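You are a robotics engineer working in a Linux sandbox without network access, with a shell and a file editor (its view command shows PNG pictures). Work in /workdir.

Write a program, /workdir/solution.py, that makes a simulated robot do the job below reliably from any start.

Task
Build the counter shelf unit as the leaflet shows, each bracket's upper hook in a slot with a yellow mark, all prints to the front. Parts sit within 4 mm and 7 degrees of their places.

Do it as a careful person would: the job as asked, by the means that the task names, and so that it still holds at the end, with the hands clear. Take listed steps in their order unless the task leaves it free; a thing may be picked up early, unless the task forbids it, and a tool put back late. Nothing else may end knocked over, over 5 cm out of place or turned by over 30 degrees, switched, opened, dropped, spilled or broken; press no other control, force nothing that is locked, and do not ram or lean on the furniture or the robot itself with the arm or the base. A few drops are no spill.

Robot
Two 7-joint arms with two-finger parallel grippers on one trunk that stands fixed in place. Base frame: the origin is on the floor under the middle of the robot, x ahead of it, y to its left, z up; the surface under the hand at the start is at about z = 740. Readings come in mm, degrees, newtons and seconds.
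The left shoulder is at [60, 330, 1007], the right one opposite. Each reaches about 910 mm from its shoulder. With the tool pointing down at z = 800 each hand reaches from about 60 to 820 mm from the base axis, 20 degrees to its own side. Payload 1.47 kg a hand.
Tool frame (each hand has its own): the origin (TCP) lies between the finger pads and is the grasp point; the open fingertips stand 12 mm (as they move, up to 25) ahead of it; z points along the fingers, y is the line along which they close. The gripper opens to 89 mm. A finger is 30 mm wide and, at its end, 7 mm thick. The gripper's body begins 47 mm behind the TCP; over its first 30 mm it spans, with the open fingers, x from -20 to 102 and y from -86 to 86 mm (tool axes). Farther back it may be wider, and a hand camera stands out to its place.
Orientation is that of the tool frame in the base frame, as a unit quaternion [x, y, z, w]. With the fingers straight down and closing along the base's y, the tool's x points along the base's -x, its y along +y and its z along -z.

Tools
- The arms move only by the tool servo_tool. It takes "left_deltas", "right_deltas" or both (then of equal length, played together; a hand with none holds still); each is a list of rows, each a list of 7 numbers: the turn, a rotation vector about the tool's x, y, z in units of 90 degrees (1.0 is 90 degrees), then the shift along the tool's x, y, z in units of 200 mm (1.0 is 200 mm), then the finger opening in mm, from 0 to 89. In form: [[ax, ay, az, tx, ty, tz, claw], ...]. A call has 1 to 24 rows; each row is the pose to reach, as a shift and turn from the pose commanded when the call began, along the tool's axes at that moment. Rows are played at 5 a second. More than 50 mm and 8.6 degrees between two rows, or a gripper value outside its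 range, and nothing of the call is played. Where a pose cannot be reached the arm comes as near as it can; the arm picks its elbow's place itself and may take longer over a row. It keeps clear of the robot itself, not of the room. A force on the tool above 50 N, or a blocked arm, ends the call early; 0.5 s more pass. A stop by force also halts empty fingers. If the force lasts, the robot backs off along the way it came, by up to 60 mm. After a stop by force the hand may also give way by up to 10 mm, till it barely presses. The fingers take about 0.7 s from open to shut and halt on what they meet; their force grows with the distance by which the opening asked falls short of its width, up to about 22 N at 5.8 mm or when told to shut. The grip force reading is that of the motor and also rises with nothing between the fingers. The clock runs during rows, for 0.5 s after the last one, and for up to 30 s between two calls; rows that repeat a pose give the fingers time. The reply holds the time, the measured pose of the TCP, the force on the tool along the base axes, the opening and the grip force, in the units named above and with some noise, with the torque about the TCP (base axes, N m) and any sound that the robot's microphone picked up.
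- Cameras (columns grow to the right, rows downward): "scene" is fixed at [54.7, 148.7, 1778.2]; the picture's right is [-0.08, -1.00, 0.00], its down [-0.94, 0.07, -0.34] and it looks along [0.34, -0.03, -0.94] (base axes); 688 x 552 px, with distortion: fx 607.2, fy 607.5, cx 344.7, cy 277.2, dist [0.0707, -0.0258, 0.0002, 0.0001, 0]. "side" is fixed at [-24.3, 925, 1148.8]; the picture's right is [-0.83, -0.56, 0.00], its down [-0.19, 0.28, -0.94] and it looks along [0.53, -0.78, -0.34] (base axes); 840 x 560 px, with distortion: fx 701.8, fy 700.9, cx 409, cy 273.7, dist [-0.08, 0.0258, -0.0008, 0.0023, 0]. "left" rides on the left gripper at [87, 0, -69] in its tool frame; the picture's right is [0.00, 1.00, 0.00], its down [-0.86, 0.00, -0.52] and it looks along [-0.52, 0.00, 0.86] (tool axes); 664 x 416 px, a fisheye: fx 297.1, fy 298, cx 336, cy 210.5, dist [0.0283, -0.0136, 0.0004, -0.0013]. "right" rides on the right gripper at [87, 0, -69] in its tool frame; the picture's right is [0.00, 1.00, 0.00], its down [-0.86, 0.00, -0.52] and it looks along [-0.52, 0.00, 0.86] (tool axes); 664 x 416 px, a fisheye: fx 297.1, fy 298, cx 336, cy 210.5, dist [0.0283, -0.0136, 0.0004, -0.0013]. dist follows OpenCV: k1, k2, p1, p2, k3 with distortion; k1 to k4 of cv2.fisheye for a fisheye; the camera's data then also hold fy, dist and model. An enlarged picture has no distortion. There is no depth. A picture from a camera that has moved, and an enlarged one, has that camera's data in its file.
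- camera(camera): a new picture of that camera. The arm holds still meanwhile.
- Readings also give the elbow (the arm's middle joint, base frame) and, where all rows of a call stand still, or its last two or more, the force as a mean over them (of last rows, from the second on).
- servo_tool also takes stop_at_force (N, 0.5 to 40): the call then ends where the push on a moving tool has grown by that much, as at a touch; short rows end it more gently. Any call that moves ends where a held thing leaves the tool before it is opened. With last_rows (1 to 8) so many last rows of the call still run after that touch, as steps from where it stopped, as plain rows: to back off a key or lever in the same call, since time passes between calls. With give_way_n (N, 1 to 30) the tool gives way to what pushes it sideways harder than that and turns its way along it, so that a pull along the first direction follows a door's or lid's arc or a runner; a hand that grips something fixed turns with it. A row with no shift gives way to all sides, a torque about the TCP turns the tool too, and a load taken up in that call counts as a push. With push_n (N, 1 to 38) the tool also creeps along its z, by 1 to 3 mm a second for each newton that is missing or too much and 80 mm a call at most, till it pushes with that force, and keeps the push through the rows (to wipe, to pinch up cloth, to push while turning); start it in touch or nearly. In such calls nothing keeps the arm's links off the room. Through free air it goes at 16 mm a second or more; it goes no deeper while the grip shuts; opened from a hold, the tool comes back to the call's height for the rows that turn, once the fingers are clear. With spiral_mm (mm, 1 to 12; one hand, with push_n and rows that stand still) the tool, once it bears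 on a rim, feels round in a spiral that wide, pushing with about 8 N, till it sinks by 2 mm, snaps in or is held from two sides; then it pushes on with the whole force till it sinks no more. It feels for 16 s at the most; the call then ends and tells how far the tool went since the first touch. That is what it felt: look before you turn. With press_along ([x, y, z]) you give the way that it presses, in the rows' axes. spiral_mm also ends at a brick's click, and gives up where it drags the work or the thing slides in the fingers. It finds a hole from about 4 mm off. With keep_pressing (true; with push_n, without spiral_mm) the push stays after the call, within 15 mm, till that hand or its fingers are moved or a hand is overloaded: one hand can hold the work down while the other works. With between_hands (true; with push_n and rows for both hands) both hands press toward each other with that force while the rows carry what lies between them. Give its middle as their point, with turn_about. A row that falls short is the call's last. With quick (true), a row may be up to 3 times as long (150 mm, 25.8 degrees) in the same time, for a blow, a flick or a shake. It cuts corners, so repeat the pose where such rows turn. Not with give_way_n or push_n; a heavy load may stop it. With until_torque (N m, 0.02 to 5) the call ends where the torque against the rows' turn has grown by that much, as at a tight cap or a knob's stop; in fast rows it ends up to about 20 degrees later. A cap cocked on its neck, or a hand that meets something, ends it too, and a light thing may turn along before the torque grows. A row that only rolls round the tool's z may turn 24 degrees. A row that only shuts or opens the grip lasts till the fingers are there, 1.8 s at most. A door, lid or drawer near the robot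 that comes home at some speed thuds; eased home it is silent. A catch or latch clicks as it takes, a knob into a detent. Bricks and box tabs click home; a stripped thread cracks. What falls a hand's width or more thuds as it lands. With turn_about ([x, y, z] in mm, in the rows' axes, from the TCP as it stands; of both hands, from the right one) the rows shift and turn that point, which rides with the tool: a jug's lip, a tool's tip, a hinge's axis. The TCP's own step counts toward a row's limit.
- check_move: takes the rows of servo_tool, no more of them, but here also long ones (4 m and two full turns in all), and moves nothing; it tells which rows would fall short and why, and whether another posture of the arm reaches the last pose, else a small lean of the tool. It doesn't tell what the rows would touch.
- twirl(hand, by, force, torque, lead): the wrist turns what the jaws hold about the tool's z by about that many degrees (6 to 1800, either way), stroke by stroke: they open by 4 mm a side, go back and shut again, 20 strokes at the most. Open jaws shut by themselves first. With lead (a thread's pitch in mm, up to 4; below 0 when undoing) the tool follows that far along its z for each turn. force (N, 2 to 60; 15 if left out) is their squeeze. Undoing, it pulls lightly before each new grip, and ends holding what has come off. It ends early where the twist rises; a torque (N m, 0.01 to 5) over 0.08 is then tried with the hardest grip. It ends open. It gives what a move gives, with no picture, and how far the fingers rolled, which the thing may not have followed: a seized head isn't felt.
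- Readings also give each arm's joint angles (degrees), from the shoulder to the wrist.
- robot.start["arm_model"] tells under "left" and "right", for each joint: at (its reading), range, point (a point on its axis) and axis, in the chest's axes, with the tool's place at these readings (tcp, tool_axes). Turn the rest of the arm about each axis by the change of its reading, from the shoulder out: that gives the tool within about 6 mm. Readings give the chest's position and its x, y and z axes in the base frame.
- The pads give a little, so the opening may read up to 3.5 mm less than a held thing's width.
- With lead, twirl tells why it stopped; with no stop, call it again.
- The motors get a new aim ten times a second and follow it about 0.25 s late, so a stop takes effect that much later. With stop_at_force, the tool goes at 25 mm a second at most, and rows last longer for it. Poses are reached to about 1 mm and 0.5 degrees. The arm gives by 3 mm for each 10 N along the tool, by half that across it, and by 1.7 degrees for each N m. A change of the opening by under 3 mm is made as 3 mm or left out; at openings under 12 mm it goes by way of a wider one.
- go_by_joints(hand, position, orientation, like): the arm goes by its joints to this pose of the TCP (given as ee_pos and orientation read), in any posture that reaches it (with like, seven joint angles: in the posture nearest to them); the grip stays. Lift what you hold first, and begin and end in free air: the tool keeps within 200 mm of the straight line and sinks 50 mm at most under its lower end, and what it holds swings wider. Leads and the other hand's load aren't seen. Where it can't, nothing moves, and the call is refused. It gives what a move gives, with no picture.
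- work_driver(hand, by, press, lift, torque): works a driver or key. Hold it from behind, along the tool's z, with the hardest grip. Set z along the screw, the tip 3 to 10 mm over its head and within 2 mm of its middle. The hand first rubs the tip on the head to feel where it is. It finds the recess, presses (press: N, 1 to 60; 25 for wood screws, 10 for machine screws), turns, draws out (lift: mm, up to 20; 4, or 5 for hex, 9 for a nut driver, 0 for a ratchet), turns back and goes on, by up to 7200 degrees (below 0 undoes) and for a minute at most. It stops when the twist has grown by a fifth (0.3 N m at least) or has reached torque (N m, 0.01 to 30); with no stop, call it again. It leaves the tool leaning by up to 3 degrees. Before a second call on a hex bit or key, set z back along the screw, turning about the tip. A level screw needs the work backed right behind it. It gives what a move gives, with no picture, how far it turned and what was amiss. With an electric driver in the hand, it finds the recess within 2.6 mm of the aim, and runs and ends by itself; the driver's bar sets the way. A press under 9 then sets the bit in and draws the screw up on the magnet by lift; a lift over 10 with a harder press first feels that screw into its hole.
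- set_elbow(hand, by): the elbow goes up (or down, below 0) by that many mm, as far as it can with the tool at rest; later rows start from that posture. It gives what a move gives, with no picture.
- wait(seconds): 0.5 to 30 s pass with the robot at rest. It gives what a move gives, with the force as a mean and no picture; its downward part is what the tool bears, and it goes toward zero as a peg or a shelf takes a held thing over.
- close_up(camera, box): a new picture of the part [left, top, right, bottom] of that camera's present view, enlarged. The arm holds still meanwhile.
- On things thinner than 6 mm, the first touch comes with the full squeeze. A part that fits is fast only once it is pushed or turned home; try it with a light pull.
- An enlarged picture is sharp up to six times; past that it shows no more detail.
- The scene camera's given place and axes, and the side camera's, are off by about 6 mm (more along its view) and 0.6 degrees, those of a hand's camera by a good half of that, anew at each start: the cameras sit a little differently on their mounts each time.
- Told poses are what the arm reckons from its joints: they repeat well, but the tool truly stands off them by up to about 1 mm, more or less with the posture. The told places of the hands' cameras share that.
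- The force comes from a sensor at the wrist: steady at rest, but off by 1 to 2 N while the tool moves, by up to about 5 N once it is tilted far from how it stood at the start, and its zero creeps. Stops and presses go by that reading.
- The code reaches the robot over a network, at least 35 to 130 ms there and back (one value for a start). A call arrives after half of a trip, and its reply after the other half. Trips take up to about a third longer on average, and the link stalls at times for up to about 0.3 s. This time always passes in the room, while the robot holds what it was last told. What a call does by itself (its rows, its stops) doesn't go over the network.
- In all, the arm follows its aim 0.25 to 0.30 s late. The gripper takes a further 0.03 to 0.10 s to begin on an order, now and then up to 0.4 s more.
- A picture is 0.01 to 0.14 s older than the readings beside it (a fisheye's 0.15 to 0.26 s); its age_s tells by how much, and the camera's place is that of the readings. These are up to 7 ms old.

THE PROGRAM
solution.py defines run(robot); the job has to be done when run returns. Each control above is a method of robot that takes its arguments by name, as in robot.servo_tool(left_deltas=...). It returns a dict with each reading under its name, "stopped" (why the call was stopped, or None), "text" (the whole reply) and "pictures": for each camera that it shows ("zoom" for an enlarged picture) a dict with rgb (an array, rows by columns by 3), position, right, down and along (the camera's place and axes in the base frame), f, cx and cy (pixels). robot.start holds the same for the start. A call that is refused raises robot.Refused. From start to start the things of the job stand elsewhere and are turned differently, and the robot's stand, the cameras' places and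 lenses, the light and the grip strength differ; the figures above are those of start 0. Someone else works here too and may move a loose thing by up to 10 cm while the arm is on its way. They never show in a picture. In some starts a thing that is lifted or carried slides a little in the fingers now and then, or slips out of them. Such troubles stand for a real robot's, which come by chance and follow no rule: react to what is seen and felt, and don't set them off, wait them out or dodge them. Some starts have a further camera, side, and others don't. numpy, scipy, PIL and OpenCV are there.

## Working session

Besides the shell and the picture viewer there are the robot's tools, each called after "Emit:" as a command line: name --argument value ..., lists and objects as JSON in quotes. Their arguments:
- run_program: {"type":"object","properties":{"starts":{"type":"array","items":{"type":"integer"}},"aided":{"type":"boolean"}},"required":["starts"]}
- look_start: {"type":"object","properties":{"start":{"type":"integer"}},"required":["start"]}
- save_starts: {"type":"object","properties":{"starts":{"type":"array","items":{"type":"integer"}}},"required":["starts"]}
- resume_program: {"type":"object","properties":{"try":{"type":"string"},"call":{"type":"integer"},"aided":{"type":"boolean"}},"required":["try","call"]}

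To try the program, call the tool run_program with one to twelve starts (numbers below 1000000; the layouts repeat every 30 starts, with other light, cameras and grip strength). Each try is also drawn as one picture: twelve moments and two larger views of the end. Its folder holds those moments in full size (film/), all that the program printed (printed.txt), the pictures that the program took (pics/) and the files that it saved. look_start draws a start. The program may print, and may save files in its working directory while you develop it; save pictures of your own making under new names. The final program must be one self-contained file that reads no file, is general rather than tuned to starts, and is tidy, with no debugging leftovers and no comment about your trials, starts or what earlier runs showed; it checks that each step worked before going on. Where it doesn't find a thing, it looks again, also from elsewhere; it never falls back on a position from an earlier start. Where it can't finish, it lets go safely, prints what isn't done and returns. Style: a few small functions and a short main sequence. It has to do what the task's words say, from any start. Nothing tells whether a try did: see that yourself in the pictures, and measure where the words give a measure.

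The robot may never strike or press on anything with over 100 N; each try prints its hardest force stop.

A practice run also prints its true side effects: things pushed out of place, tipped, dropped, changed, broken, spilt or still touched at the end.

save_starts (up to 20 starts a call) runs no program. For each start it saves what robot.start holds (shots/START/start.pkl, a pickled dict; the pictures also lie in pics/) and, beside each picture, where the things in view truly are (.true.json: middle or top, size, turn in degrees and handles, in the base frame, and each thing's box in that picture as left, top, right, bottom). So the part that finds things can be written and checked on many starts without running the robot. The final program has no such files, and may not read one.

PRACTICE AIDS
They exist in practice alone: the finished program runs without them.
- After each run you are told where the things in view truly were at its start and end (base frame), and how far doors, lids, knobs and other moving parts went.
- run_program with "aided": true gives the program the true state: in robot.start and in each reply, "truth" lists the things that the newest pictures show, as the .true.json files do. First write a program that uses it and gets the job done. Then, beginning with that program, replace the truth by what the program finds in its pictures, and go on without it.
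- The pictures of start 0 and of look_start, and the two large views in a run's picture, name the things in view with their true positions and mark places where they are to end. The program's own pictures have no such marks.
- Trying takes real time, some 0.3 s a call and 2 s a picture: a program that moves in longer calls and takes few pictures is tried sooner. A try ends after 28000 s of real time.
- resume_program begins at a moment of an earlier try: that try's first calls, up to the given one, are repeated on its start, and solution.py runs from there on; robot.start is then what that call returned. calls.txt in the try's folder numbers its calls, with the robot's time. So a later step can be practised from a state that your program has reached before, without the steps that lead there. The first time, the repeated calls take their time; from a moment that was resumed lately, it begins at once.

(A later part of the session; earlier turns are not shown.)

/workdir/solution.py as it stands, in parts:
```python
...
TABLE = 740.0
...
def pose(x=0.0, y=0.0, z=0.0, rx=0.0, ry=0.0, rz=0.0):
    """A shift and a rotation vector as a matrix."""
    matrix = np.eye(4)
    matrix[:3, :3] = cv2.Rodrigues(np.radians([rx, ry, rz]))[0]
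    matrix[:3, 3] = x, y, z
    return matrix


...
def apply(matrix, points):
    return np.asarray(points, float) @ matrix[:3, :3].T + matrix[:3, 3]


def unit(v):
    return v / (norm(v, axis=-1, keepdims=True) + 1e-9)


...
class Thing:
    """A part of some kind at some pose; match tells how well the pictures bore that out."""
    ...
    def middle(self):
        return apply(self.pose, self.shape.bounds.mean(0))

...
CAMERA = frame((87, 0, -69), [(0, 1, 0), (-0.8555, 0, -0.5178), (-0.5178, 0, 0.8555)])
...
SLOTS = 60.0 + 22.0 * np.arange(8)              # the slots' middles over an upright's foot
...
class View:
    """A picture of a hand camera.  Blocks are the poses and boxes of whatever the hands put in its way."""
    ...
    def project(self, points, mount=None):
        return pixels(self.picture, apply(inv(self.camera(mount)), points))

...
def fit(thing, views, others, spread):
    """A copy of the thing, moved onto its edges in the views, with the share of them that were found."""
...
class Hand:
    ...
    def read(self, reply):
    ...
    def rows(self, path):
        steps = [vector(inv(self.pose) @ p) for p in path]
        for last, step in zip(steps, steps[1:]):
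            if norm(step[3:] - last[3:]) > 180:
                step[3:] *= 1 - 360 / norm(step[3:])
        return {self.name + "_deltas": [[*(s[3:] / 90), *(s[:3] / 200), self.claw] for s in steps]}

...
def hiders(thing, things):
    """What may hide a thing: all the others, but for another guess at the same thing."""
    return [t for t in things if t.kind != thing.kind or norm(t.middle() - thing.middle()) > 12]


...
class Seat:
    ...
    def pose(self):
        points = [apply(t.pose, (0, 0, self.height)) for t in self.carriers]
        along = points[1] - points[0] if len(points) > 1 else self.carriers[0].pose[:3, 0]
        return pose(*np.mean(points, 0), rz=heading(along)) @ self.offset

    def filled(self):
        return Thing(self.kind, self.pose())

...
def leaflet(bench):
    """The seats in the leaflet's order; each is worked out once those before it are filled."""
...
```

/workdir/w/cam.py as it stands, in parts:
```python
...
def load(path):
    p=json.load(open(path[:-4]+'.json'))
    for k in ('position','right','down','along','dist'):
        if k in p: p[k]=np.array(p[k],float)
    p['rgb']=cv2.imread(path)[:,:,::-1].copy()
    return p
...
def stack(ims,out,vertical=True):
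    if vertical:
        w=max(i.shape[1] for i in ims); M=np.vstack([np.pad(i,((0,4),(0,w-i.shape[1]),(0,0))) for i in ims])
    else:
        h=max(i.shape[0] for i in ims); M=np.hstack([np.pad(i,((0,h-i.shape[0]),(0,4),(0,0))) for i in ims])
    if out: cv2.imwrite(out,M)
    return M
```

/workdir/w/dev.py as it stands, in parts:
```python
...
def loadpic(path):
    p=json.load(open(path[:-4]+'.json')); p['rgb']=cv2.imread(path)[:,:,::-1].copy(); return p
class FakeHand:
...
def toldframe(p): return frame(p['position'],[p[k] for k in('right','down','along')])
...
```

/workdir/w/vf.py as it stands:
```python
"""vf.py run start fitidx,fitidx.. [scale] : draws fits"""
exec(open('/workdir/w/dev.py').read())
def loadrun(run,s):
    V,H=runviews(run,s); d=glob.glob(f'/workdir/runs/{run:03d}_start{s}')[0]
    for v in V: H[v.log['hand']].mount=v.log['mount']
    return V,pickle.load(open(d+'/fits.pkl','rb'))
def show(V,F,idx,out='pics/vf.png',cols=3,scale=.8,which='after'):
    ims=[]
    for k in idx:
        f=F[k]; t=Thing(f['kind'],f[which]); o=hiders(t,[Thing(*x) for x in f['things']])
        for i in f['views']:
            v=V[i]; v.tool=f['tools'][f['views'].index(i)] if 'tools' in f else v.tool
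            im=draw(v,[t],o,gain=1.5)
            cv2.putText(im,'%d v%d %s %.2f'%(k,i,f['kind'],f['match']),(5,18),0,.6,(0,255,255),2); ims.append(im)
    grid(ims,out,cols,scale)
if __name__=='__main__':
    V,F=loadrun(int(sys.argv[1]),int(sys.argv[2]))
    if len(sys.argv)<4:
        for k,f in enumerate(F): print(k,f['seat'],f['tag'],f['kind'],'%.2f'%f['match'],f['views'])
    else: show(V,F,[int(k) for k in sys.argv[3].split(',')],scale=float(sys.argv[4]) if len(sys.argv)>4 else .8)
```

Emit:
run_program --starts '[294,295,296,297,299,300,301,302,303,304,305]'

```text
start 294: the program ran to its end; ended at 2269 s after 1554 calls; force stops 0; side effects: none; picture: runs/048_start294/film.png
truly, at the start (base frame, mm): shelf base middle [516.0, 164.0, 761.0], turned -89.0 degrees; slotted upright middle [616.0, 24.0, 856.0], turned 94.0 degrees; back panel middle [407.0, -102.0, 794.0], turned -89.0 degrees; slotted upright middle [605.0, -116.0, 856.0], turned -97.0 degrees; back panel middle [462.0, -101.0, 794.0], turned -89.0 degrees; shelf bracket middle [324.0, 242.0, 765.0], turned -85.0 degrees; shelf divider middle [334.0, 274.0, 764.0], turned 5.0 degrees; shelf bracket middle [330.0, 180.0, 765.0], turned -85.0 degrees; shelf divider middle [340.0, 212.0, 764.0], turned 5.0 degrees; metal shelf middle [284.0, 450.0, 757.0], turned -91.0 degrees; price fence middle [311.0, -104.0, 761.0], turned -89.0 degrees; shelf bracket middle [336.0, 118.0, 765.0], turned -85.0 degrees; shelf divider middle [346.0, 151.0, 764.0], turned 5.0 degrees; shelf bracket middle [341.0, 56.0, 765.0], turned -85.0 degrees; shelf divider middle [351.0, 89.0, 764.0], turned 5.0 degrees; metal shelf middle [406.0, 433.0, 757.0], turned -83.0 degrees
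truly, at the end (base frame, mm): shelf base middle [516.0, 164.0, 761.0], turned -89.0 degrees; slotted upright middle [562.0, 270.0, 864.0], turned -89.0 degrees; back panel middle [563.0, 165.0, 831.0], turned 91.0 degrees; slotted upright middle [564.0, 60.0, 864.0], turned -89.0 degrees; back panel middle [562.0, 164.0, 928.0], turned 91.0 degrees; shelf bracket middle [511.0, 270.0, 924.0], turned -89.0 degrees; shelf divider middle [508.0, 130.0, 971.0], turned -179.0 degrees; shelf bracket middle [515.0, 59.0, 836.0], turned -89.0 degrees; shelf divider middle [509.0, 129.0, 883.0], turned 1.0 degrees; metal shelf middle [504.0, 164.0, 950.0], turned -89.0 degrees; price fence middle [459.0, 163.0, 778.0], turned -89.0 degrees; shelf bracket middle [512.0, 270.0, 836.0], turned -89.0 degrees; shelf divider middle [509.0, 199.0, 883.0], turned -179.0 degrees; shelf bracket middle [514.0, 59.0, 924.0], turned -89.0 degrees; shelf divider middle [506.0, 200.0, 971.0], turned -179.0 degrees; metal shelf middle [505.0, 164.0, 862.0], turned -89.0 degrees
lower panel: the panel has slid too far in the fingers
The shelf unit is built.

start 295: the program ran to its end; ended at 2138 s after 1486 calls; force stops 0; side effects: none; picture: runs/048_start295/film.png
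truly, at the start (base frame, mm): shelf base middle [589.0, 150.0, 761.0], turned -179.0 degrees; slotted upright middle [593.0, 13.0, 856.0], turned -143.0 degrees; back panel middle [481.0, -143.0, 794.0], turned -92.0 degrees; slotted upright middle [740.0, -150.0, 856.0], turned 110.0 degrees; back panel middle [536.0, -145.0, 794.0], turned -92.0 degrees; shelf bracket middle [344.0, 215.0, 765.0], turned -83.0 degrees; shelf divider middle [354.0, 248.0, 764.0], turned 7.0 degrees; shelf bracket middle [351.0, 153.0, 765.0], turned -83.0 degrees; shelf divider middle [361.0, 186.0, 764.0], turned 7.0 degrees; metal shelf middle [379.0, 400.0, 757.0], turned -90.0 degrees; price fence middle [385.0, -139.0, 761.0], turned -92.0 degrees; shelf bracket middle [359.0, 92.0, 765.0], turned -83.0 degrees; shelf divider middle [368.0, 124.0, 764.0], turned 7.0 degrees; shelf bracket middle [366.0, 30.0, 765.0], turned -83.0 degrees; shelf divider middle [375.0, 63.0, 764.0], turned 7.0 degrees; metal shelf middle [507.0, 404.0, 757.0], turned -95.0 degrees
truly, at the end (base frame, mm): shelf base middle [589.0, 150.0, 761.0], turned -179.0 degrees; slotted upright middle [695.0, 104.0, 864.0], turned -179.0 degrees; back panel middle [590.0, 102.0, 831.0], turned 1.0 degrees; slotted upright middle [485.0, 101.0, 864.0], turned -179.0 degrees; back panel middle [590.0, 104.0, 928.0], turned 1.0 degrees; shelf bracket middle [694.0, 154.0, 924.0], turned -179.0 degrees; shelf divider middle [625.0, 159.0, 883.0], turned 91.0 degrees; shelf bracket middle [484.0, 152.0, 924.0], turned -179.0 degrees; shelf divider middle [625.0, 158.0, 971.0], turned 90.0 degrees; metal shelf middle [590.0, 162.0, 950.0], turned -180.0 degrees; price fence middle [590.0, 203.0, 964.0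], turned -180.0 degrees; shelf bracket middle [484.0, 151.0, 836.0], turned -179.0 degrees; shelf divider middle [556.0, 159.0, 971.0], turned -90.0 degrees; shelf bracket middle [694.0, 153.0, 836.0], turned -179.0 degrees; shelf divider middle [555.0, 159.0, 883.0], turned -89.0 degrees; metal shelf middle [589.0, 162.0, 862.0], turned -179.0 degrees
The shelf unit is built.

start 296: the program ran to its end; ended at 2759 s after 1937 calls; force stops 0; side effects: none; picture: runs/048_start296/film.png
truly, at the start (base frame, mm): shelf base middle [537.0, 109.0, 761.0], turned 20.0 degrees; slotted upright middle [267.0, -142.0, 856.0], turned -75.0 degrees; back panel middle [480.0, -182.0, 794.0], turned -91.0 degrees; slotted upright middle [644.0, -205.0, 856.0], turned 111.0 degrees; back panel middle [535.0, -183.0, 794.0], turned -91.0 degrees; shelf bracket middle [291.0, 152.0, 765.0], turned -91.0 degrees; shelf divider middle [305.0, 183.0, 764.0], turned -1.0 degrees; shelf bracket middle [289.0, 90.0, 765.0], turned -91.0 degrees; shelf divider middle [303.0, 121.0, 764.0], turned -1.0 degrees; metal shelf middle [307.0, 340.0, 757.0], turned -78.0 degrees; price fence middle [385.0, -180.0, 761.0], turned -91.0 degrees; shelf bracket middle [288.0, 28.0, 765.0], turned -91.0 degrees; shelf divider middle [302.0, 59.0, 764.0], turned -1.0 degrees; shelf bracket middle [286.0, -34.0, 765.0], turned -91.0 degrees; shelf divider middle [300.0, -3.0, 764.0], turned -1.0 degrees; metal shelf middle [444.0, 359.0, 757.0], turned -91.0 degrees
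truly, at the end (base frame, mm): shelf base middle [537.0, 109.0, 761.0], turned 20.0 degrees; slotted upright middle [422.0, 118.0, 864.0], turned 20.0 degrees; back panel middle [520.0, 153.0, 831.0], turned 20.0 degrees; slotted upright middle [620.0, 189.0, 864.0], turned 20.0 degrees; back panel middle [522.0, 153.0, 928.0], turned 20.0 degrees; shelf bracket middle [439.0, 72.0, 836.0], turned 20.0 degrees; shelf divider middle [507.0, 88.0, 883.0], turned -70.0 degrees; shelf bracket middle [637.0, 142.0, 924.0], turned 20.0 degrees; shelf divider middle [573.0, 113.0, 971.0], turned 110.0 degrees; metal shelf middle [541.0, 98.0, 862.0], turned 20.0 degrees; price fence middle [555.0, 60.0, 876.0], turned 20.0 degrees; shelf bracket middle [440.0, 71.0, 924.0], turned 20.0 degrees; shelf divider middle [508.0, 89.0, 971.0], turned -70.0 degrees; shelf bracket middle [636.0, 142.0, 836.0], turned 20.0 degrees; shelf divider middle [572.0, 113.0, 883.0], turned -70.0 degrees; metal shelf middle [541.0, 98.0, 950.0], turned 20.0 degrees
lower shelf: the lower shelf does not go in
lower shelf: the lower shelf does not go in
lower shelf: the lower shelf does not go in
upper right bracket: the bracket slipped from the fingers
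The shelf unit is built.

start 297: the program ran to its end; ended at 2056 s after 1453 calls; force stops 0; side effects: none; picture: runs/048_start297/film.png
truly, at the start (base frame, mm): shelf base middle [504.0, 217.0, 761.0], turned -90.0 degrees; slotted upright middle [648.0, 70.0, 856.0], turned 77.0 degrees; back panel middle [400.0, -48.0, 794.0], turned -86.0 degrees; slotted upright middle [602.0, 26.0, 856.0], turned 0.0 degrees; back panel middle [455.0, -44.0, 794.0], turned -86.0 degrees; shelf bracket middle [313.0, 287.0, 765.0], turned -89.0 degrees; shelf divider middle [326.0, 319.0, 764.0], turned 1.0 degrees; shelf bracket middle [315.0, 225.0, 765.0], turned -89.0 degrees; shelf divider middle [327.0, 257.0, 764.0], turned 1.0 degrees; metal shelf middle [329.0, 468.0, 757.0], turned -90.0 degrees; price fence middle [305.0, -55.0, 761.0], turned -86.0 degrees; shelf bracket middle [316.0, 163.0, 765.0], turned -89.0 degrees; shelf divider middle [328.0, 195.0, 764.0], turned 1.0 degrees; shelf bracket middle [317.0, 101.0, 765.0], turned -89.0 degrees; shelf divider middle [330.0, 133.0, 764.0], turned 1.0 degrees; metal shelf middle [462.0, 496.0, 757.0], turned -98.0 degrees
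truly, at the end (base frame, mm): shelf base middle [504.0, 217.0, 761.0], turned -90.0 degrees; slotted upright middle [551.0, 112.0, 864.0], turned -90.0 degrees; back panel middle [549.0, 217.0, 928.0], turned 90.0 degrees; slotted upright middle [551.0, 322.0, 864.0], turned -90.0 degrees; back panel middle [551.0, 217.0, 831.0], turned 90.0 degrees; shelf bracket middle [500.0, 323.0, 924.0], turned -90.0 degrees; shelf divider middle [496.0, 182.0, 971.0], turned 180.0 degrees; shelf bracket middle [500.0, 113.0, 924.0], turned -90.0 degrees; shelf divider middle [496.0, 252.0, 971.0], turned 180.0 degrees; metal shelf middle [493.0, 217.0, 950.0], turned -90.0 degrees; price fence middle [447.0, 217.0, 778.0], turned -90.0 degrees; shelf bracket middle [501.0, 113.0, 836.0], turned -90.0 degrees; shelf divider middle [498.0, 183.0, 883.0], turned -180.0 degrees; shelf bracket middle [501.0, 323.0, 836.0], turned -90.0 degrees; shelf divider middle [498.0, 253.0, 883.0], turned -180.0 degrees; metal shelf middle [494.0, 218.0, 862.0], turned -90.0 degrees
The shelf unit is built.

start 299: the program ran to its end; ended at 2212 s after 1583 calls; force stops 0; side effects: none; picture: runs/048_start299/film.png
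truly, at the start (base frame, mm): shelf base middle [493.0, 102.0, 761.0], turned -87.0 degrees; slotted upright middle [590.0, -232.0, 856.0], turned 33.0 degrees; back panel middle [403.0, -156.0, 794.0], turned -89.0 degrees; slotted upright middle [623.0, -17.0, 856.0], turned 107.0 degrees; back panel middle [458.0, -155.0, 794.0], turned -89.0 degrees; shelf bracket middle [307.0, 188.0, 765.0], turned -94.0 degrees; shelf divider middle [322.0, 219.0, 764.0], turned -4.0 degrees; shelf bracket middle [303.0, 126.0, 765.0], turned -94.0 degrees; shelf divider middle [318.0, 157.0, 764.0], turned -4.0 degrees; metal shelf middle [315.0, 381.0, 757.0], turned -101.0 degrees; price fence middle [308.0, -158.0, 761.0], turned -89.0 degrees; shelf bracket middle [299.0, 64.0, 765.0], turned -94.0 degrees; shelf divider middle [314.0, 95.0, 764.0], turned -4.0 degrees; shelf bracket middle [295.0, 2.0, 765.0], turned -94.0 degrees; shelf divider middle [310.0, 33.0, 764.0], turned -4.0 degrees; metal shelf middle [467.0, 386.0, 757.0], turned -96.0 degrees
truly, at the end (base frame, mm): shelf base middle [493.0, 102.0, 761.0], turned -87.0 degrees; slotted upright middle [545.0, 0.0, 864.0], turned -87.0 degrees; back panel middle [539.0, 104.0, 928.0], turned -87.0 degrees; slotted upright middle [535.0, 210.0, 864.0], turned -87.0 degrees; back panel middle [541.0, 106.0, 831.0], turned -87.0 degrees; shelf bracket middle [495.0, -3.0, 924.0], turned -87.0 degrees; shelf divider middle [486.0, 137.0, 883.0], turned -178.0 degrees; shelf bracket middle [486.0, 207.0, 836.0], turned -87.0 degrees; shelf divider middle [488.0, 69.0, 883.0], turned -177.0 degrees; metal shelf middle [483.0, 101.0, 950.0], turned -87.0 degrees; price fence middle [437.0, 99.0, 778.0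], turned -87.0 degrees; shelf bracket middle [496.0, -2.0, 836.0], turned -87.0 degrees; shelf divider middle [488.0, 66.0, 971.0], turned 3.0 degrees; shelf bracket middle [485.0, 207.0, 924.0], turned -87.0 degrees; shelf divider middle [484.0, 137.0, 971.0], turned -177.0 degrees; metal shelf middle [484.0, 103.0, 862.0], turned -88.0 degrees
lower shelf: the shelf slipped from the fingers
The shelf unit is built.

start 300: the program ran to its end; ended at 2387 s after 1611 calls; force stops 0; side effects: none; picture: runs/048_start300/film.png
truly, at the start (base frame, mm): shelf base middle [544.0, 154.0, 761.0], turned 8.0 degrees; slotted upright middle [651.0, -86.0, 856.0], turned 101.0 degrees; back panel middle [418.0, -147.0, 794.0], turned -90.0 degrees; slotted upright middle [655.0, -214.0, 856.0], turned -4.0 degrees; back panel middle [473.0, -147.0, 794.0], turned -90.0 degrees; shelf bracket middle [303.0, 199.0, 765.0], turned -95.0 degrees; shelf divider middle [318.0, 230.0, 764.0], turned -5.0 degrees; shelf bracket middle [298.0, 137.0, 765.0], turned -95.0 degrees; shelf divider middle [313.0, 168.0, 764.0], turned -5.0 degrees; metal shelf middle [292.0, 381.0, 757.0], turned -94.0 degrees; price fence middle [322.0, -147.0, 761.0], turned -90.0 degrees; shelf bracket middle [293.0, 76.0, 765.0], turned -95.0 degrees; shelf divider middle [308.0, 106.0, 764.0], turned -5.0 degrees; shelf bracket middle [288.0, 14.0, 765.0], turned -95.0 degrees; shelf divider middle [303.0, 44.0, 764.0], turned -5.0 degrees; metal shelf middle [460.0, 406.0, 757.0], turned -91.0 degrees
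truly, at the end (base frame, mm): shelf base middle [544.0, 154.0, 761.0], turned 8.0 degrees; slotted upright middle [642.0, 216.0, 864.0], turned 8.0 degrees; back panel middle [538.0, 199.0, 928.0], turned -172.0 degrees; slotted upright middle [434.0, 186.0, 864.0], turned 8.0 degrees; back panel middle [537.0, 201.0, 831.0], turned 8.0 degrees; shelf bracket middle [441.0, 136.0, 924.0], turned 9.0 degrees; shelf divider middle [580.0, 150.0, 971.0], turned 98.0 degrees; shelf bracket middle [441.0, 137.0, 836.0], turned 8.0 degrees; shelf divider middle [510.0, 140.0, 971.0], turned 98.0 degrees; metal shelf middle [546.0, 143.0, 950.0], turned 8.0 degrees; price fence middle [552.0, 102.0, 964.0], turned 8.0 degrees; shelf bracket middle [649.0, 166.0, 924.0], turned 8.0 degrees; shelf divider middle [580.0, 151.0, 883.0], turned -81.0 degrees; shelf bracket middle [649.0, 167.0, 836.0], turned 8.0 degrees; shelf divider middle [511.0, 141.0, 883.0], turned -81.0 degrees; metal shelf middle [546.0, 143.0, 862.0], turned 9.0 degrees
upper shelf: the arm cannot get there
The shelf unit is built.

start 301: the program ran to its end; ended at 2227 s after 1495 calls; force stops 0; side effects: none; picture: runs/048_start301/film.png
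truly, at the start (base frame, mm): shelf base middle [545.0, 182.0, 761.0], turned -180.0 degrees; slotted upright middle [627.0, -48.0, 856.0], turned -117.0 degrees; back panel middle [416.0, -143.0, 794.0], turned -95.0 degrees; slotted upright middle [677.0, -144.0, 856.0], turned 54.0 degrees; back panel middle [471.0, -148.0, 794.0], turned -95.0 degrees; shelf bracket middle [316.0, 197.0, 765.0], turned -91.0 degrees; shelf divider middle [329.0, 228.0, 764.0], turned -1.0 degrees; shelf bracket middle [315.0, 135.0, 765.0], turned -91.0 degrees; shelf divider middle [329.0, 166.0, 764.0], turned -1.0 degrees; metal shelf middle [305.0, 399.0, 757.0], turned -100.0 degrees; price fence middle [321.0, -135.0, 761.0], turned -95.0 degrees; shelf bracket middle [314.0, 73.0, 765.0], turned -91.0 degrees; shelf divider middle [328.0, 104.0, 764.0], turned -1.0 degrees; shelf bracket middle [313.0, 11.0, 765.0], turned -91.0 degrees; shelf divider middle [327.0, 42.0, 764.0], turned -1.0 degrees; metal shelf middle [479.0, 381.0, 757.0], turned -86.0 degrees
truly, at the end (base frame, mm): shelf base middle [545.0, 182.0, 761.0], turned -180.0 degrees; slotted upright middle [650.0, 135.0, 864.0], turned -180.0 degrees; back panel middle [546.0, 136.0, 928.0], turned -180.0 degrees; slotted upright middle [440.0, 135.0, 864.0], turned -180.0 degrees; back panel middle [545.0, 135.0, 831.0], turned 0.0 degrees; shelf bracket middle [440.0, 185.0, 924.0], turned -180.0 degrees; shelf divider middle [510.0, 192.0, 971.0], turned -90.0 degrees; shelf bracket middle [650.0, 185.0, 924.0], turned -180.0 degrees; shelf divider middle [581.0, 192.0, 971.0], turned -90.0 degrees; metal shelf middle [546.0, 193.0, 862.0], turned -180.0 degrees; price fence middle [545.0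, 239.0, 778.0], turned -180.0 degrees; shelf bracket middle [440.0, 184.0, 836.0], turned -180.0 degrees; shelf divider middle [510.0, 190.0, 883.0], turned -90.0 degrees; shelf bracket middle [650.0, 184.0, 836.0], turned 180.0 degrees; shelf divider middle [580.0, 190.0, 883.0], turned 90.0 degrees; metal shelf middle [545.0, 195.0, 950.0], turned -180.0 degrees
lower shelf: the fingers did not get round the shelf
The shelf unit is built.

start 302: the program ran to its end; ended at 2130 s after 1491 calls; force stops 0; side effects: none; picture: runs/048_start302/film.png
truly, at the start (base frame, mm): shelf base middle [488.0, 205.0, 761.0], turned -92.0 degrees; slotted upright middle [622.0, 0.0, 856.0], turned 4.0 degrees; back panel middle [408.0, -47.0, 794.0], turned -88.0 degrees; slotted upright middle [602.0, 139.0, 856.0], turned -124.0 degrees; back panel middle [463.0, -45.0, 794.0], turned -88.0 degrees; shelf bracket middle [312.0, 299.0, 765.0], turned -94.0 degrees; shelf divider middle [327.0, 330.0, 764.0], turned -4.0 degrees; shelf bracket middle [307.0, 237.0, 765.0], turned -94.0 degrees; shelf divider middle [323.0, 268.0, 764.0], turned -4.0 degrees; metal shelf middle [296.0, 486.0, 757.0], turned -96.0 degrees; price fence middle [313.0, -50.0, 761.0], turned -88.0 degrees; shelf bracket middle [303.0, 176.0, 765.0], turned -94.0 degrees; shelf divider middle [318.0, 206.0, 764.0], turned -4.0 degrees; shelf bracket middle [299.0, 114.0, 765.0], turned -94.0 degrees; shelf divider middle [314.0, 144.0, 764.0], turned -4.0 degrees; metal shelf middle [427.0, 489.0, 757.0], turned -92.0 degrees
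truly, at the end (base frame, mm): shelf base middle [488.0, 205.0, 761.0], turned -92.0 degrees; slotted upright middle [532.0, 99.0, 864.0], turned -92.0 degrees; back panel middle [536.0, 203.0, 831.0], turned 88.0 degrees; slotted upright middle [538.0, 309.0, 864.0], turned -92.0 degrees; back panel middle [534.0, 203.0, 928.0], turned 89.0 degrees; shelf bracket middle [482.0, 101.0, 924.0], turned -92.0 degrees; shelf divider middle [477.0, 170.0, 971.0], turned 179.0 degrees; shelf bracket middle [488.0, 310.0, 924.0], turned -92.0 degrees; shelf divider middle [480.0, 240.0, 971.0], turned 178.0 degrees; metal shelf middle [476.0, 205.0, 950.0], turned -92.0 degrees; price fence middle [431.0, 206.0, 778.0], turned -92.0 degrees; shelf bracket middle [489.0, 311.0, 836.0], turned -92.0 degrees; shelf divider middle [480.0, 170.0, 883.0], turned -2.0 degrees; shelf bracket middle [483.0, 101.0, 836.0], turned -92.0 degrees; shelf divider middle [481.0, 240.0, 883.0], turned 178.0 degrees; metal shelf middle [478.0, 205.0, 862.0], turned -92.0 degrees
The shelf unit is built.

start 303: the program ran to its end; ended at 2243 s after 1567 calls; force stops 0; side effects: none; picture: runs/048_start303/film.png
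truly, at the start (base frame, mm): shelf base middle [581.0, 69.0, 761.0], turned -6.0 degrees; slotted upright middle [674.0, -49.0, 856.0], turned 19.0 degrees; back panel middle [467.0, -147.0, 794.0], turned -90.0 degrees; slotted upright middle [290.0, -128.0, 856.0], turned -107.0 degrees; back panel middle [522.0, -147.0, 794.0], turned -90.0 degrees; shelf bracket middle [362.0, 197.0, 765.0], turned -90.0 degrees; shelf divider middle [375.0, 229.0, 764.0], turned 0.0 degrees; shelf bracket middle [362.0, 135.0, 765.0], turned -90.0 degrees; shelf divider middle [375.0, 167.0, 764.0], turned 0.0 degrees; metal shelf middle [349.0, 385.0, 757.0], turned -93.0 degrees; price fence middle [372.0, -147.0, 761.0], turned -90.0 degrees; shelf bracket middle [362.0, 73.0, 765.0], turned -90.0 degrees; shelf divider middle [375.0, 105.0, 764.0], turned 0.0 degrees; shelf bracket middle [362.0, 11.0, 765.0], turned -90.0 degrees; shelf divider middle [375.0, 43.0, 764.0], turned 0.0 degrees; metal shelf middle [481.0, 398.0, 757.0], turned -98.0 degrees
truly, at the end (base frame, mm): shelf base middle [581.0, 69.0, 761.0], turned -6.0 degrees; slotted upright middle [690.0, 105.0, 864.0], turned -6.0 degrees; back panel middle [585.0, 114.0, 928.0], turned -6.0 degrees; slotted upright middle [481.0, 126.0, 864.0], turned -6.0 degrees; back panel middle [585.0, 116.0, 831.0], turned -6.0 degrees; shelf bracket middle [475.0, 77.0, 836.0], turned -6.0 degrees; shelf divider middle [546.0, 63.0, 971.0], turned 84.0 degrees; shelf bracket middle [685.0, 56.0, 836.0], turned -6.0 degrees; shelf divider middle [545.0, 64.0, 883.0], turned 85.0 degrees; metal shelf middle [581.0, 57.0, 950.0], turned -6.0 degrees; price fence middle [575.0, 12.0, 778.0], turned -6.0 degrees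; shelf bracket middle [476.0, 76.0, 924.0], turned -5.0 degrees; shelf divider middle [617.0, 57.0, 971.0], turned 84.0 degrees; shelf bracket middle [685.0, 55.0, 924.0], turned -5.0 degrees; shelf divider middle [614.0, 58.0, 883.0], turned -96.0 degrees; metal shelf middle [579.0, 58.0, 862.0], turned -6.0 degrees
lower right bracket: the bracket slipped from the fingers
The shelf unit is built.

start 304: the program ran to its end; ended at 2130 s after 1460 calls; force stops 0; side effects: none; picture: runs/048_start304/film.png
truly, at the start (base frame, mm): shelf base middle [524.0, 79.0, 761.0], turned -88.0 degrees; slotted upright middle [664.0, 87.0, 856.0], turned -64.0 degrees; back panel middle [405.0, -179.0, 794.0], turned -91.0 degrees; slotted upright middle [635.0, -62.0, 856.0], turned 117.0 degrees; back panel middle [460.0, -180.0, 794.0], turned -91.0 degrees; shelf bracket middle [351.0, 155.0, 765.0], turned -97.0 degrees; shelf divider middle [368.0, 184.0, 764.0], turned -7.0 degrees; shelf bracket middle [344.0, 93.0, 765.0], turned -97.0 degrees; shelf divider middle [360.0, 123.0, 764.0], turned -7.0 degrees; metal shelf middle [321.0, 340.0, 757.0], turned -91.0 degrees; price fence middle [309.0, -177.0, 761.0], turned -91.0 degrees; shelf bracket middle [336.0, 31.0, 765.0], turned -97.0 degrees; shelf divider middle [353.0, 61.0, 764.0], turned -7.0 degrees; shelf bracket middle [329.0, -30.0, 765.0], turned -97.0 degrees; shelf divider middle [346.0, 0.0, 764.0], turned -7.0 degrees; metal shelf middle [473.0, 348.0, 757.0], turned -92.0 degrees
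truly, at the end (base frame, mm): shelf base middle [524.0, 79.0, 761.0], turned -88.0 degrees; slotted upright middle [566.0, 186.0, 864.0], turned -88.0 degrees; back panel middle [570.0, 80.0, 928.0], turned -87.0 degrees; slotted upright middle [576.0, -24.0, 864.0], turned -88.0 degrees; back panel middle [571.0, 80.0, 831.0], turned -88.0 degrees; shelf bracket middle [517.0, 183.0, 836.0], turned -87.0 degrees; shelf divider middle [516.0, 114.0, 883.0], turned -177.0 degrees; shelf bracket middle [526.0, -27.0, 836.0], turned -88.0 degrees; shelf divider middle [519.0, 42.0, 883.0], turned -177.0 degrees; metal shelf middle [515.0, 78.0, 862.0], turned -87.0 degrees; price fence middle [467.0, 76.0, 778.0], turned -87.0 degrees; shelf bracket middle [525.0, -27.0, 924.0], turned -87.0 degrees; shelf divider middle [517.0, 44.0, 971.0], turned -177.0 degrees; shelf bracket middle [516.0, 183.0, 924.0], turned -88.0 degrees; shelf divider middle [514.0, 114.0, 971.0], turned -177.0 degrees; metal shelf middle [513.0, 78.0, 950.0], turned -87.0 degrees
lower shelf: the fingers did not get round the shelf
The shelf unit is built.

start 305: the program ran to its end; ended at 2218 s after 1483 calls; force stops 0; side effects: none; picture: runs/048_start305/film.png
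truly, at the start (base frame, mm): shelf base middle [495.0, 172.0, 761.0], turned -88.0 degrees; slotted upright middle [620.0, 187.0, 856.0], turned 33.0 degrees; back panel middle [414.0, -91.0, 794.0], turned -94.0 degrees; slotted upright middle [605.0, 45.0, 856.0], turned -109.0 degrees; back panel middle [469.0, -95.0, 794.0], turned -94.0 degrees; shelf bracket middle [321.0, 252.0, 765.0], turned -85.0 degrees; shelf divider middle [331.0, 285.0, 764.0], turned 5.0 degrees; shelf bracket middle [327.0, 190.0, 765.0], turned -85.0 degrees; shelf divider middle [337.0, 223.0, 764.0], turned 5.0 degrees; metal shelf middle [308.0, 441.0, 757.0], turned -80.0 degrees; price fence middle [319.0, -83.0, 761.0], turned -94.0 degrees; shelf bracket middle [332.0, 129.0, 765.0], turned -85.0 degrees; shelf divider middle [343.0, 161.0, 764.0], turned 5.0 degrees; shelf bracket middle [338.0, 67.0, 765.0], turned -85.0 degrees; shelf divider middle [348.0, 99.0, 764.0], turned 5.0 degrees; metal shelf middle [466.0, 444.0, 757.0], turned -89.0 degrees
truly, at the end (base frame, mm): shelf base middle [495.0, 172.0, 761.0], turned -88.0 degrees; slotted upright middle [539.0, 278.0, 864.0], turned -88.0 degrees; back panel middle [542.0, 173.0, 831.0], turned 92.0 degrees; slotted upright middle [545.0, 68.0, 864.0], turned -88.0 degrees; back panel middle [541.0, 173.0, 928.0], turned 92.0 degrees; shelf bracket middle [489.0, 277.0, 924.0], turned -88.0 degrees; shelf divider middle [488.0, 136.0, 971.0], turned 1.0 degrees; shelf bracket middle [494.0, 66.0, 924.0], turned -88.0 degrees; shelf divider middle [488.0, 136.0, 883.0], turned -179.0 degrees; metal shelf middle [483.0, 172.0, 950.0], turned -89.0 degrees; price fence middle [437.0, 170.0, 778.0], turned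 -88.0 degrees; shelf bracket middle [490.0, 277.0, 836.0], turned -88.0 degrees; shelf divider middle [485.0, 208.0, 971.0], turned -179.0 degrees; shelf bracket middle [495.0, 67.0, 836.0], turned -89.0 degrees; shelf divider middle [486.0, 207.0, 883.0], turned -179.0 degrees; metal shelf middle [484.0, 172.0, 862.0], turned -89.0 degrees
The shelf unit is built.
```

```bash
cd /workdir; cat w/end.py; cat w/prints.py; python3 w/end.py 48; ls runs/048_start296; ls runs/048_start296/pics | tail -12
```

```text
"""end.py RUN : contact sheet of the finished units (last film frame, cropped), plus base yaw"""
import sys,glob,cv2,numpy as np,json,os
ims=[]
for d in sorted(glob.glob('/workdir/runs/%03d_start*'%int(sys.argv[1]))):
    im=cv2.imread(sorted(glob.glob(d+'/film/*'))[-1]); h,w=im.shape[:2]
    hsv=cv2.cvtColor(im,cv2.COLOR_BGR2HSV).astype(int)
    first=cv2.imread(sorted(glob.glob(d+'/film/*'))[0])
    y=((hsv[...,0]>20)&(hsv[...,0]<35)&(hsv[...,1]>150)&(hsv[...,2]>70)&(np.abs(im.astype(int)-first).sum(-1)>60)).astype(np.float32)
    y=cv2.GaussianBlur(y,(0,0),22); cy,cx=np.unravel_index(y.argmax(),y.shape); r=int(w*.135)
    c=cv2.getRectSubPix(im,(2*r,2*r),(float(cx),float(cy)-r*.2)); c=cv2.resize(c,(300,300),interpolation=cv2.INTER_CUBIC)
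    cv2.putText(c,d.split('start')[-1],(4,18),0,.6,(0,0,255),2); ims.append(c)
while len(ims)%4: ims.append(np.zeros_like(ims[0]))
cv2.imwrite('/workdir/pics/a.png',np.vstack([np.hstack(ims[i:i+4]) for i in range(0,len(ims),4)]))
"""prints.py RUN : front faces of the seated fences and header, rectified (needs the dev recorder)"""
__name__='x'; exec(open('/workdir/w/vf.py').read()); import glob
rows=[]
for d in sorted(glob.glob('/workdir/runs/%03d_start*'%int(sys.argv[1]))):
    s=int(d.split('start')[-1]); V,F=loadrun(int(sys.argv[1]),s); row=[]
    for name in ('bottom fence','lower fence','upper fence','header'):
        f=[f for f in F if f['seat']==name and f['tag']=='seated']; tile=np.zeros((56,300,3),np.uint8)
        if f:
            f=f[-1]; t=Thing(f['kind'],f['after']); (x0,y0,z0),(x1,y1,z1)=t.shape.boxes[0] if name=='header' else t.shape.bounds
            v=max((V[i] for i in f['views']),key=lambda v:-unit(apply(inv(t.pose),v.camera()[:3,3])-t.shape.bounds.mean(0))[1])
            X,Z=np.meshgrid(np.linspace(x0,x1,296),np.linspace(z1,z0,52)); p=v.project(apply(t.pose,np.stack([X,0*X+y0,Z],-1).reshape(-1,3))).reshape(52,296,2).astype(np.float32)
            im=cv2.remap(np.ascontiguousarray(v.picture['rgb'][...,2::-1]),p[...,0],p[...,1],cv2.INTER_LINEAR).astype(float)
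            tile[2:54,2:298]=np.clip(im*200/np.percentile(im,95),0,255)
        row.append(tile)
    lab=np.zeros((56,44,3),np.uint8); cv2.putText(lab,str(s),(2,34),0,.55,(0,255,255),1); rows.append(np.hstack([lab]+row)); del V
cv2.imwrite('/workdir/pics/a.png',np.vstack(rows))
calls.txt
film
film.png
pics
printed.txt
solution.py
960_zoom.json
960_zoom.png
965_zoom.json
965_zoom.png
969_zoom.json
969_zoom.png
976_zoom.json
976_zoom.png
990_zoom.json
990_zoom.png
995_zoom.json
995_zoom.png
```

View /workdir/pics/a.png

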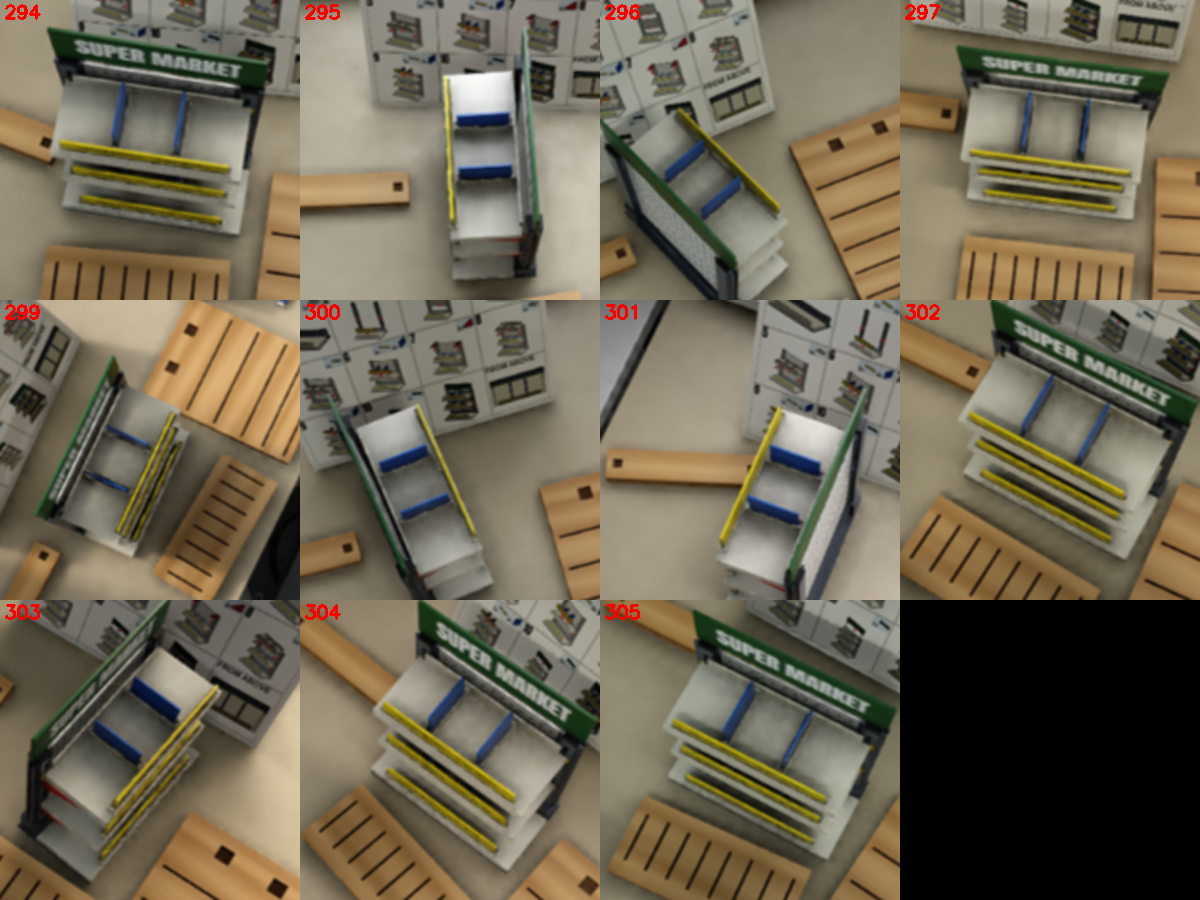

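```bash
cd /workdir && cat w/vf.py | head -40; grep -n "def loadpic" -A12 w/*.py | head -30; grep -n "class View" -A60 src/c_fit.py | head -90; head -c 600 runs/048_start296/pics/995_zoom.json
```

```text
"""vf.py run start fitidx,fitidx.. [scale] : draws fits"""
exec(open('/workdir/w/dev.py').read())
def loadrun(run,s):
    V,H=runviews(run,s); d=glob.glob(f'/workdir/runs/{run:03d}_start{s}')[0]
    for v in V: H[v.log['hand']].mount=v.log['mount']
    return V,pickle.load(open(d+'/fits.pkl','rb'))
def show(V,F,idx,out='pics/vf.png',cols=3,scale=.8,which='after'):
    ims=[]
    for k in idx:
        f=F[k]; t=Thing(f['kind'],f[which]); o=hiders(t,[Thing(*x) for x in f['things']])
        for i in f['views']:
            v=V[i]; v.tool=f['tools'][f['views'].index(i)] if 'tools' in f else v.tool
            im=draw(v,[t],o,gain=1.5)
            cv2.putText(im,'%d v%d %s %.2f'%(k,i,f['kind'],f['match']),(5,18),0,.6,(0,255,255),2); ims.append(im)
    grid(ims,out,cols,scale)
if __name__=='__main__':
    V,F=loadrun(int(sys.argv[1]),int(sys.argv[2]))
    if len(sys.argv)<4:
        for k,f in enumerate(F): print(k,f['seat'],f['tag'],f['kind'],'%.2f'%f['match'],f['views'])
    else: show(V,F,[int(k) for k in sys.argv[3].split(',')],scale=float(sys.argv[4]) if len(sys.argv)>4 else .8)
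w/dev.py:5:def loadpic(path):
w/dev.py-6-    p=json.load(open(path[:-4]+'.json')); p['rgb']=cv2.imread(path)[:,:,::-1].copy(); return p
w/dev.py-7-class FakeHand:
w/dev.py-8-    def __init__(s,m=None): s.mount=np.zeros(6) if m is None else np.array(m,float)
w/dev.py-9-def toldframe(p): return frame(p['position'],[p[k] for k in('right','down','along')])
w/dev.py-10-def oldview(run,n,base,hand,opening=89):
w/dev.py-11-    g=lambda n:loadpic(glob.glob(f'/workdir/runs/{run:03d}_*/pics/{n:03d}_*.png')[0])
w/dev.py-12-    return View(g(n),hand,toldframe(g(base))@inv(CAMERA),opening)
w/dev.py-13-def draw(view,things,others=(),scale=1,gain=1.0,hand=False):
w/dev.py-14-    im=view.picture['rgb'][:,:,::-1].astype(float); im=(255*(im/255)**(1/gain)).astype(np.uint8)
w/dev.py-15-    im=cv2.resize(im,None,fx=scale,fy=scale,interpolation=cv2.INTER_CUBIC)
w/dev.py-16-    for t in things:
w/dev.py-17-        e=apply(t.pose,t.shape.edges).mean(1); s=view.sees(e,[*things,*others]); uv=(view.project(e[s])+.5)*scale-.5
4:class View:
5-    """A picture of a hand camera.  Blocks are the poses and boxes of whatever the hands put in its way."""
6-
7-    def __init__(self, picture, hand, tool, blocks):
8-        self.picture, self.hand, self.tool, self.blocks = picture, hand, tool, blocks
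9-
10-    @functools.cached_property
11-    def rgb(self):
12-        return cv2.GaussianBlur(self.picture["rgb"].astype(np.float32), (0, 0), 0.7)
13-
14-    def camera(self, mount=None):
15-        """The camera's pose, corrected for how it really sits on the hand."""
16-        return self.tool @ CAMERA @ pose(*(self.hand.mount if mount is None else mount))
17-
18-    def project(self, points, mount=None):
19-        return pixels(self.picture, apply(inv(self.camera(mount)), points))
20-
21-    def sees(self, points, things):
22-        """Which points lie in the picture, hidden neither by the things nor by the hand."""
23-        camera = self.camera()
24-        local = apply(inv(camera), points)
25-        size = np.array(self.picture["rgb"].shape[1::-1])
26-        spots = pixels(self.picture, local)
27-        seen = (unit(local)[:, 2] > 0.48) & ((spots > 4) & (spots < size - 5)).all(1)
28-        for place, boxes in [(t.pose, t.shape.boxes) for t in things] + self.blocks:
29-            back = inv(place)
30-            seen[seen] = ~crosses(apply(back, camera[:3, 3]), apply(back, points[seen]), boxes)
31-        return seen
32-
33-    def sample(self, image, spots):
34-        spots = spots.astype(np.float32)
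35-        return cv2.remap(image, spots[..., 0], spots[..., 1], cv2.INTER_LINEAR, None, cv2.BORDER_REPLICATE)
36-
37-
38-def pixels(lens, local):
39-    """Where points in the camera's own axes lie in its picture."""
40-    flat = local[..., :2] / np.maximum(local[..., 2:], 1e-3)
41-    if lens.get("model") == "fisheye":
42-        radius = norm(flat, axis=-1, keepdims=True) + 1e-9
43-        angle = np.arctan(radius)
44-        flat = flat / radius * angle * np.polyval([*lens["dist"][::-1], 1], angle ** 2)
45-    return flat * [lens["f"], lens.get("fy", lens["f"])] + [lens["cx"], lens["cy"]]
46-
47-
48-def crosses(eye, points, boxes):
49-    """Whether the line from the eye to each point passes through one of the boxes."""
50-    enter, leave = 0, 1
51-    for rays, low, high in zip((points - eye + 1e-9).T, (boxes[:, 0] + 0.15 - eye).T, (boxes[:, 1] - 0.15 - eye).T):
52-        low, high = low[:, None] / rays, high[:, None] / rays
53-        enter, leave = np.maximum(enter, np.minimum(low, high)), np.minimum(leave, np.maximum(low, high))
54-    return (enter < leave).any(0)
55-
56-
57-class Probe:
58-    """The edges that a picture shows across the visible edges of a thing's model."""
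59-
60-    def __init__(self, view, thing, others, spread):
61-        ends = apply(thing.pose, thing.shape.edges)
62-        seen = view.sees(ends.mean(1), [thing, *others])
63-        span = np.diff(view.project(ends), axis=1)[:, 0]
64-        keep = np.flatnonzero(seen & (norm(span, axis=1) > 0.8))
{"position": [271.2, -18.2, 1049.2], "right": [-0.2948, -0.8156, -0.4979], "down": [-0.8376, 0.4713, -0.2762], "along": [0.4599, 0.3357, -0.8221], "f": 583.3, "cx": 501.5, "cy": 568.7, "age_s": 0.227}
```

```bash
cd /workdir && cat > w/prints2.py <<'EOF'
"""prints2.py : front faces of the seated fences and header of a FINAL-build batch, from the saved hand pictures"""
__name__='x'; exec(open('/workdir/w/vf.py').read()); import glob,types
RUN=int(sys.argv[1]); B=eval(sys.argv[2]); rows=[]
for s,(x,y,yaw) in B.items():
    d=f'/workdir/runs/{RUN:03d}_start{s}'
    base=Thing('base',np.eye(4)); base.pose=pose(x,y,TABLE,rz=yaw)@pose(*-base.shape.bounds.mean(0)[:2],0)
    b=types.SimpleNamespace(built=[base]); S={}
    for seat in leaflet(b):
        seat.part=seat.filled(); seat.part.marks=np.isin(SLOTS,(104,192))*1.0; b.built.append(seat.part); S[seat.name]=(seat,list(b.built))
    files=sorted(glob.glob(d+'/pics/*_zoom.png'),key=lambda f:int(f.split('/')[-1].split('_')[0]))
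    metas=[json.load(open(f[:-4]+'.json')) for f in files]; row=[]
    for name in ('bottom fence','lower fence','upper fence','header'):
        seat,built=S[name]; t=seat.part; (x0,y0,z0),(x1,y1,z1)=t.shape.boxes[0] if name=='header' else t.shape.bounds
        X,Z=np.meshgrid(np.linspace(x0,x1,296),np.linspace(z1,z0,52)); P=np.stack([X,0*X+y0,Z],-1).reshape(-1,3)
        c=[]
        for k,(f,m) in enumerate(zip(files,metas)):
            ray=apply(inv(t.pose),np.array(m['position']))-t.shape.bounds.mean(0); facing=-unit(ray)[1]
            if facing>0.12: c.append((facing/norm(ray),k))
        best=(0,np.zeros((52,296,3)),'')
        for q,k in sorted(c,reverse=True):
            if q<best[0]: break
            p=loadpic(files[k]); v=View(p,FakeHand(),toldframe(p)@inv(CAMERA),[])
            uv=v.project(apply(t.pose,P[::37])); h,w=p['rgb'].shape[:2]
            if not ((uv>0)&(uv<(w,h))).all(): continue
            g=fit(t,[v],hiders(t,built),(3,3,3,1,1,1))
            if g.match<0.45 or norm(g.middle()-t.middle())>6: continue
            uv=v.project(apply(g.pose,P)).reshape(52,296,2).astype(np.float32)
            im=cv2.remap(np.ascontiguousarray(p['rgb'][...,2::-1]),uv[...,0],uv[...,1],cv2.INTER_LINEAR).astype(float)
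            tint=(im[...,1]>1.3*im[...,2]) if name=='header' else (im[...,2]>1.6*im[...,0])&(im[...,1]>1.5*im[...,0])
            if tint.mean()<0.35: continue
            best=(q,np.clip(im*200/np.percentile(im,95),0,255),files[k].split('/')[-1].split('_')[0]); 
        tile=np.zeros((56,300,3),np.uint8); tile[2:54,2:298]=best[1]; cv2.putText(tile,best[2],(2,52),0,.35,(255,0,255),1); row.append(tile)
    lab=np.zeros((56,44,3),np.uint8); cv2.putText(lab,str(s),(2,34),0,.55,(0,255,255),1); rows.append(np.hstack([lab]+row))
cv2.imwrite('/workdir/pics/prints48.png',np.vstack(rows))
EOF
head -4 w/dev.py; OMP_NUM_THREADS=1 timeout 550 python3 w/prints2.py 48 "{294:(516,164,-89),295:(589,150,-179),296:(537,109,20),297:(504,217,-90),299:(493,102,-87),300:(544,154,8),301:(545,182,-180),302:(488,205,-92),303:(581,69,-6),304:(524,79,-88),305:(495,172,-88)}"; md5sum solution.py
```

```text
"""offline helpers: exec the src files and wrap recorded pictures"""
import sys,glob,json,pickle,re,numpy as np,cv2
np.set_printoptions(precision=2,suppress=True,linewidth=200)
for f in sorted(glob.glob('/workdir/src/*.py')): exec(compile(open(f).read(),f,'exec'))
42fad126c445243dfc54b09c3ee59daf  solution.py
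```

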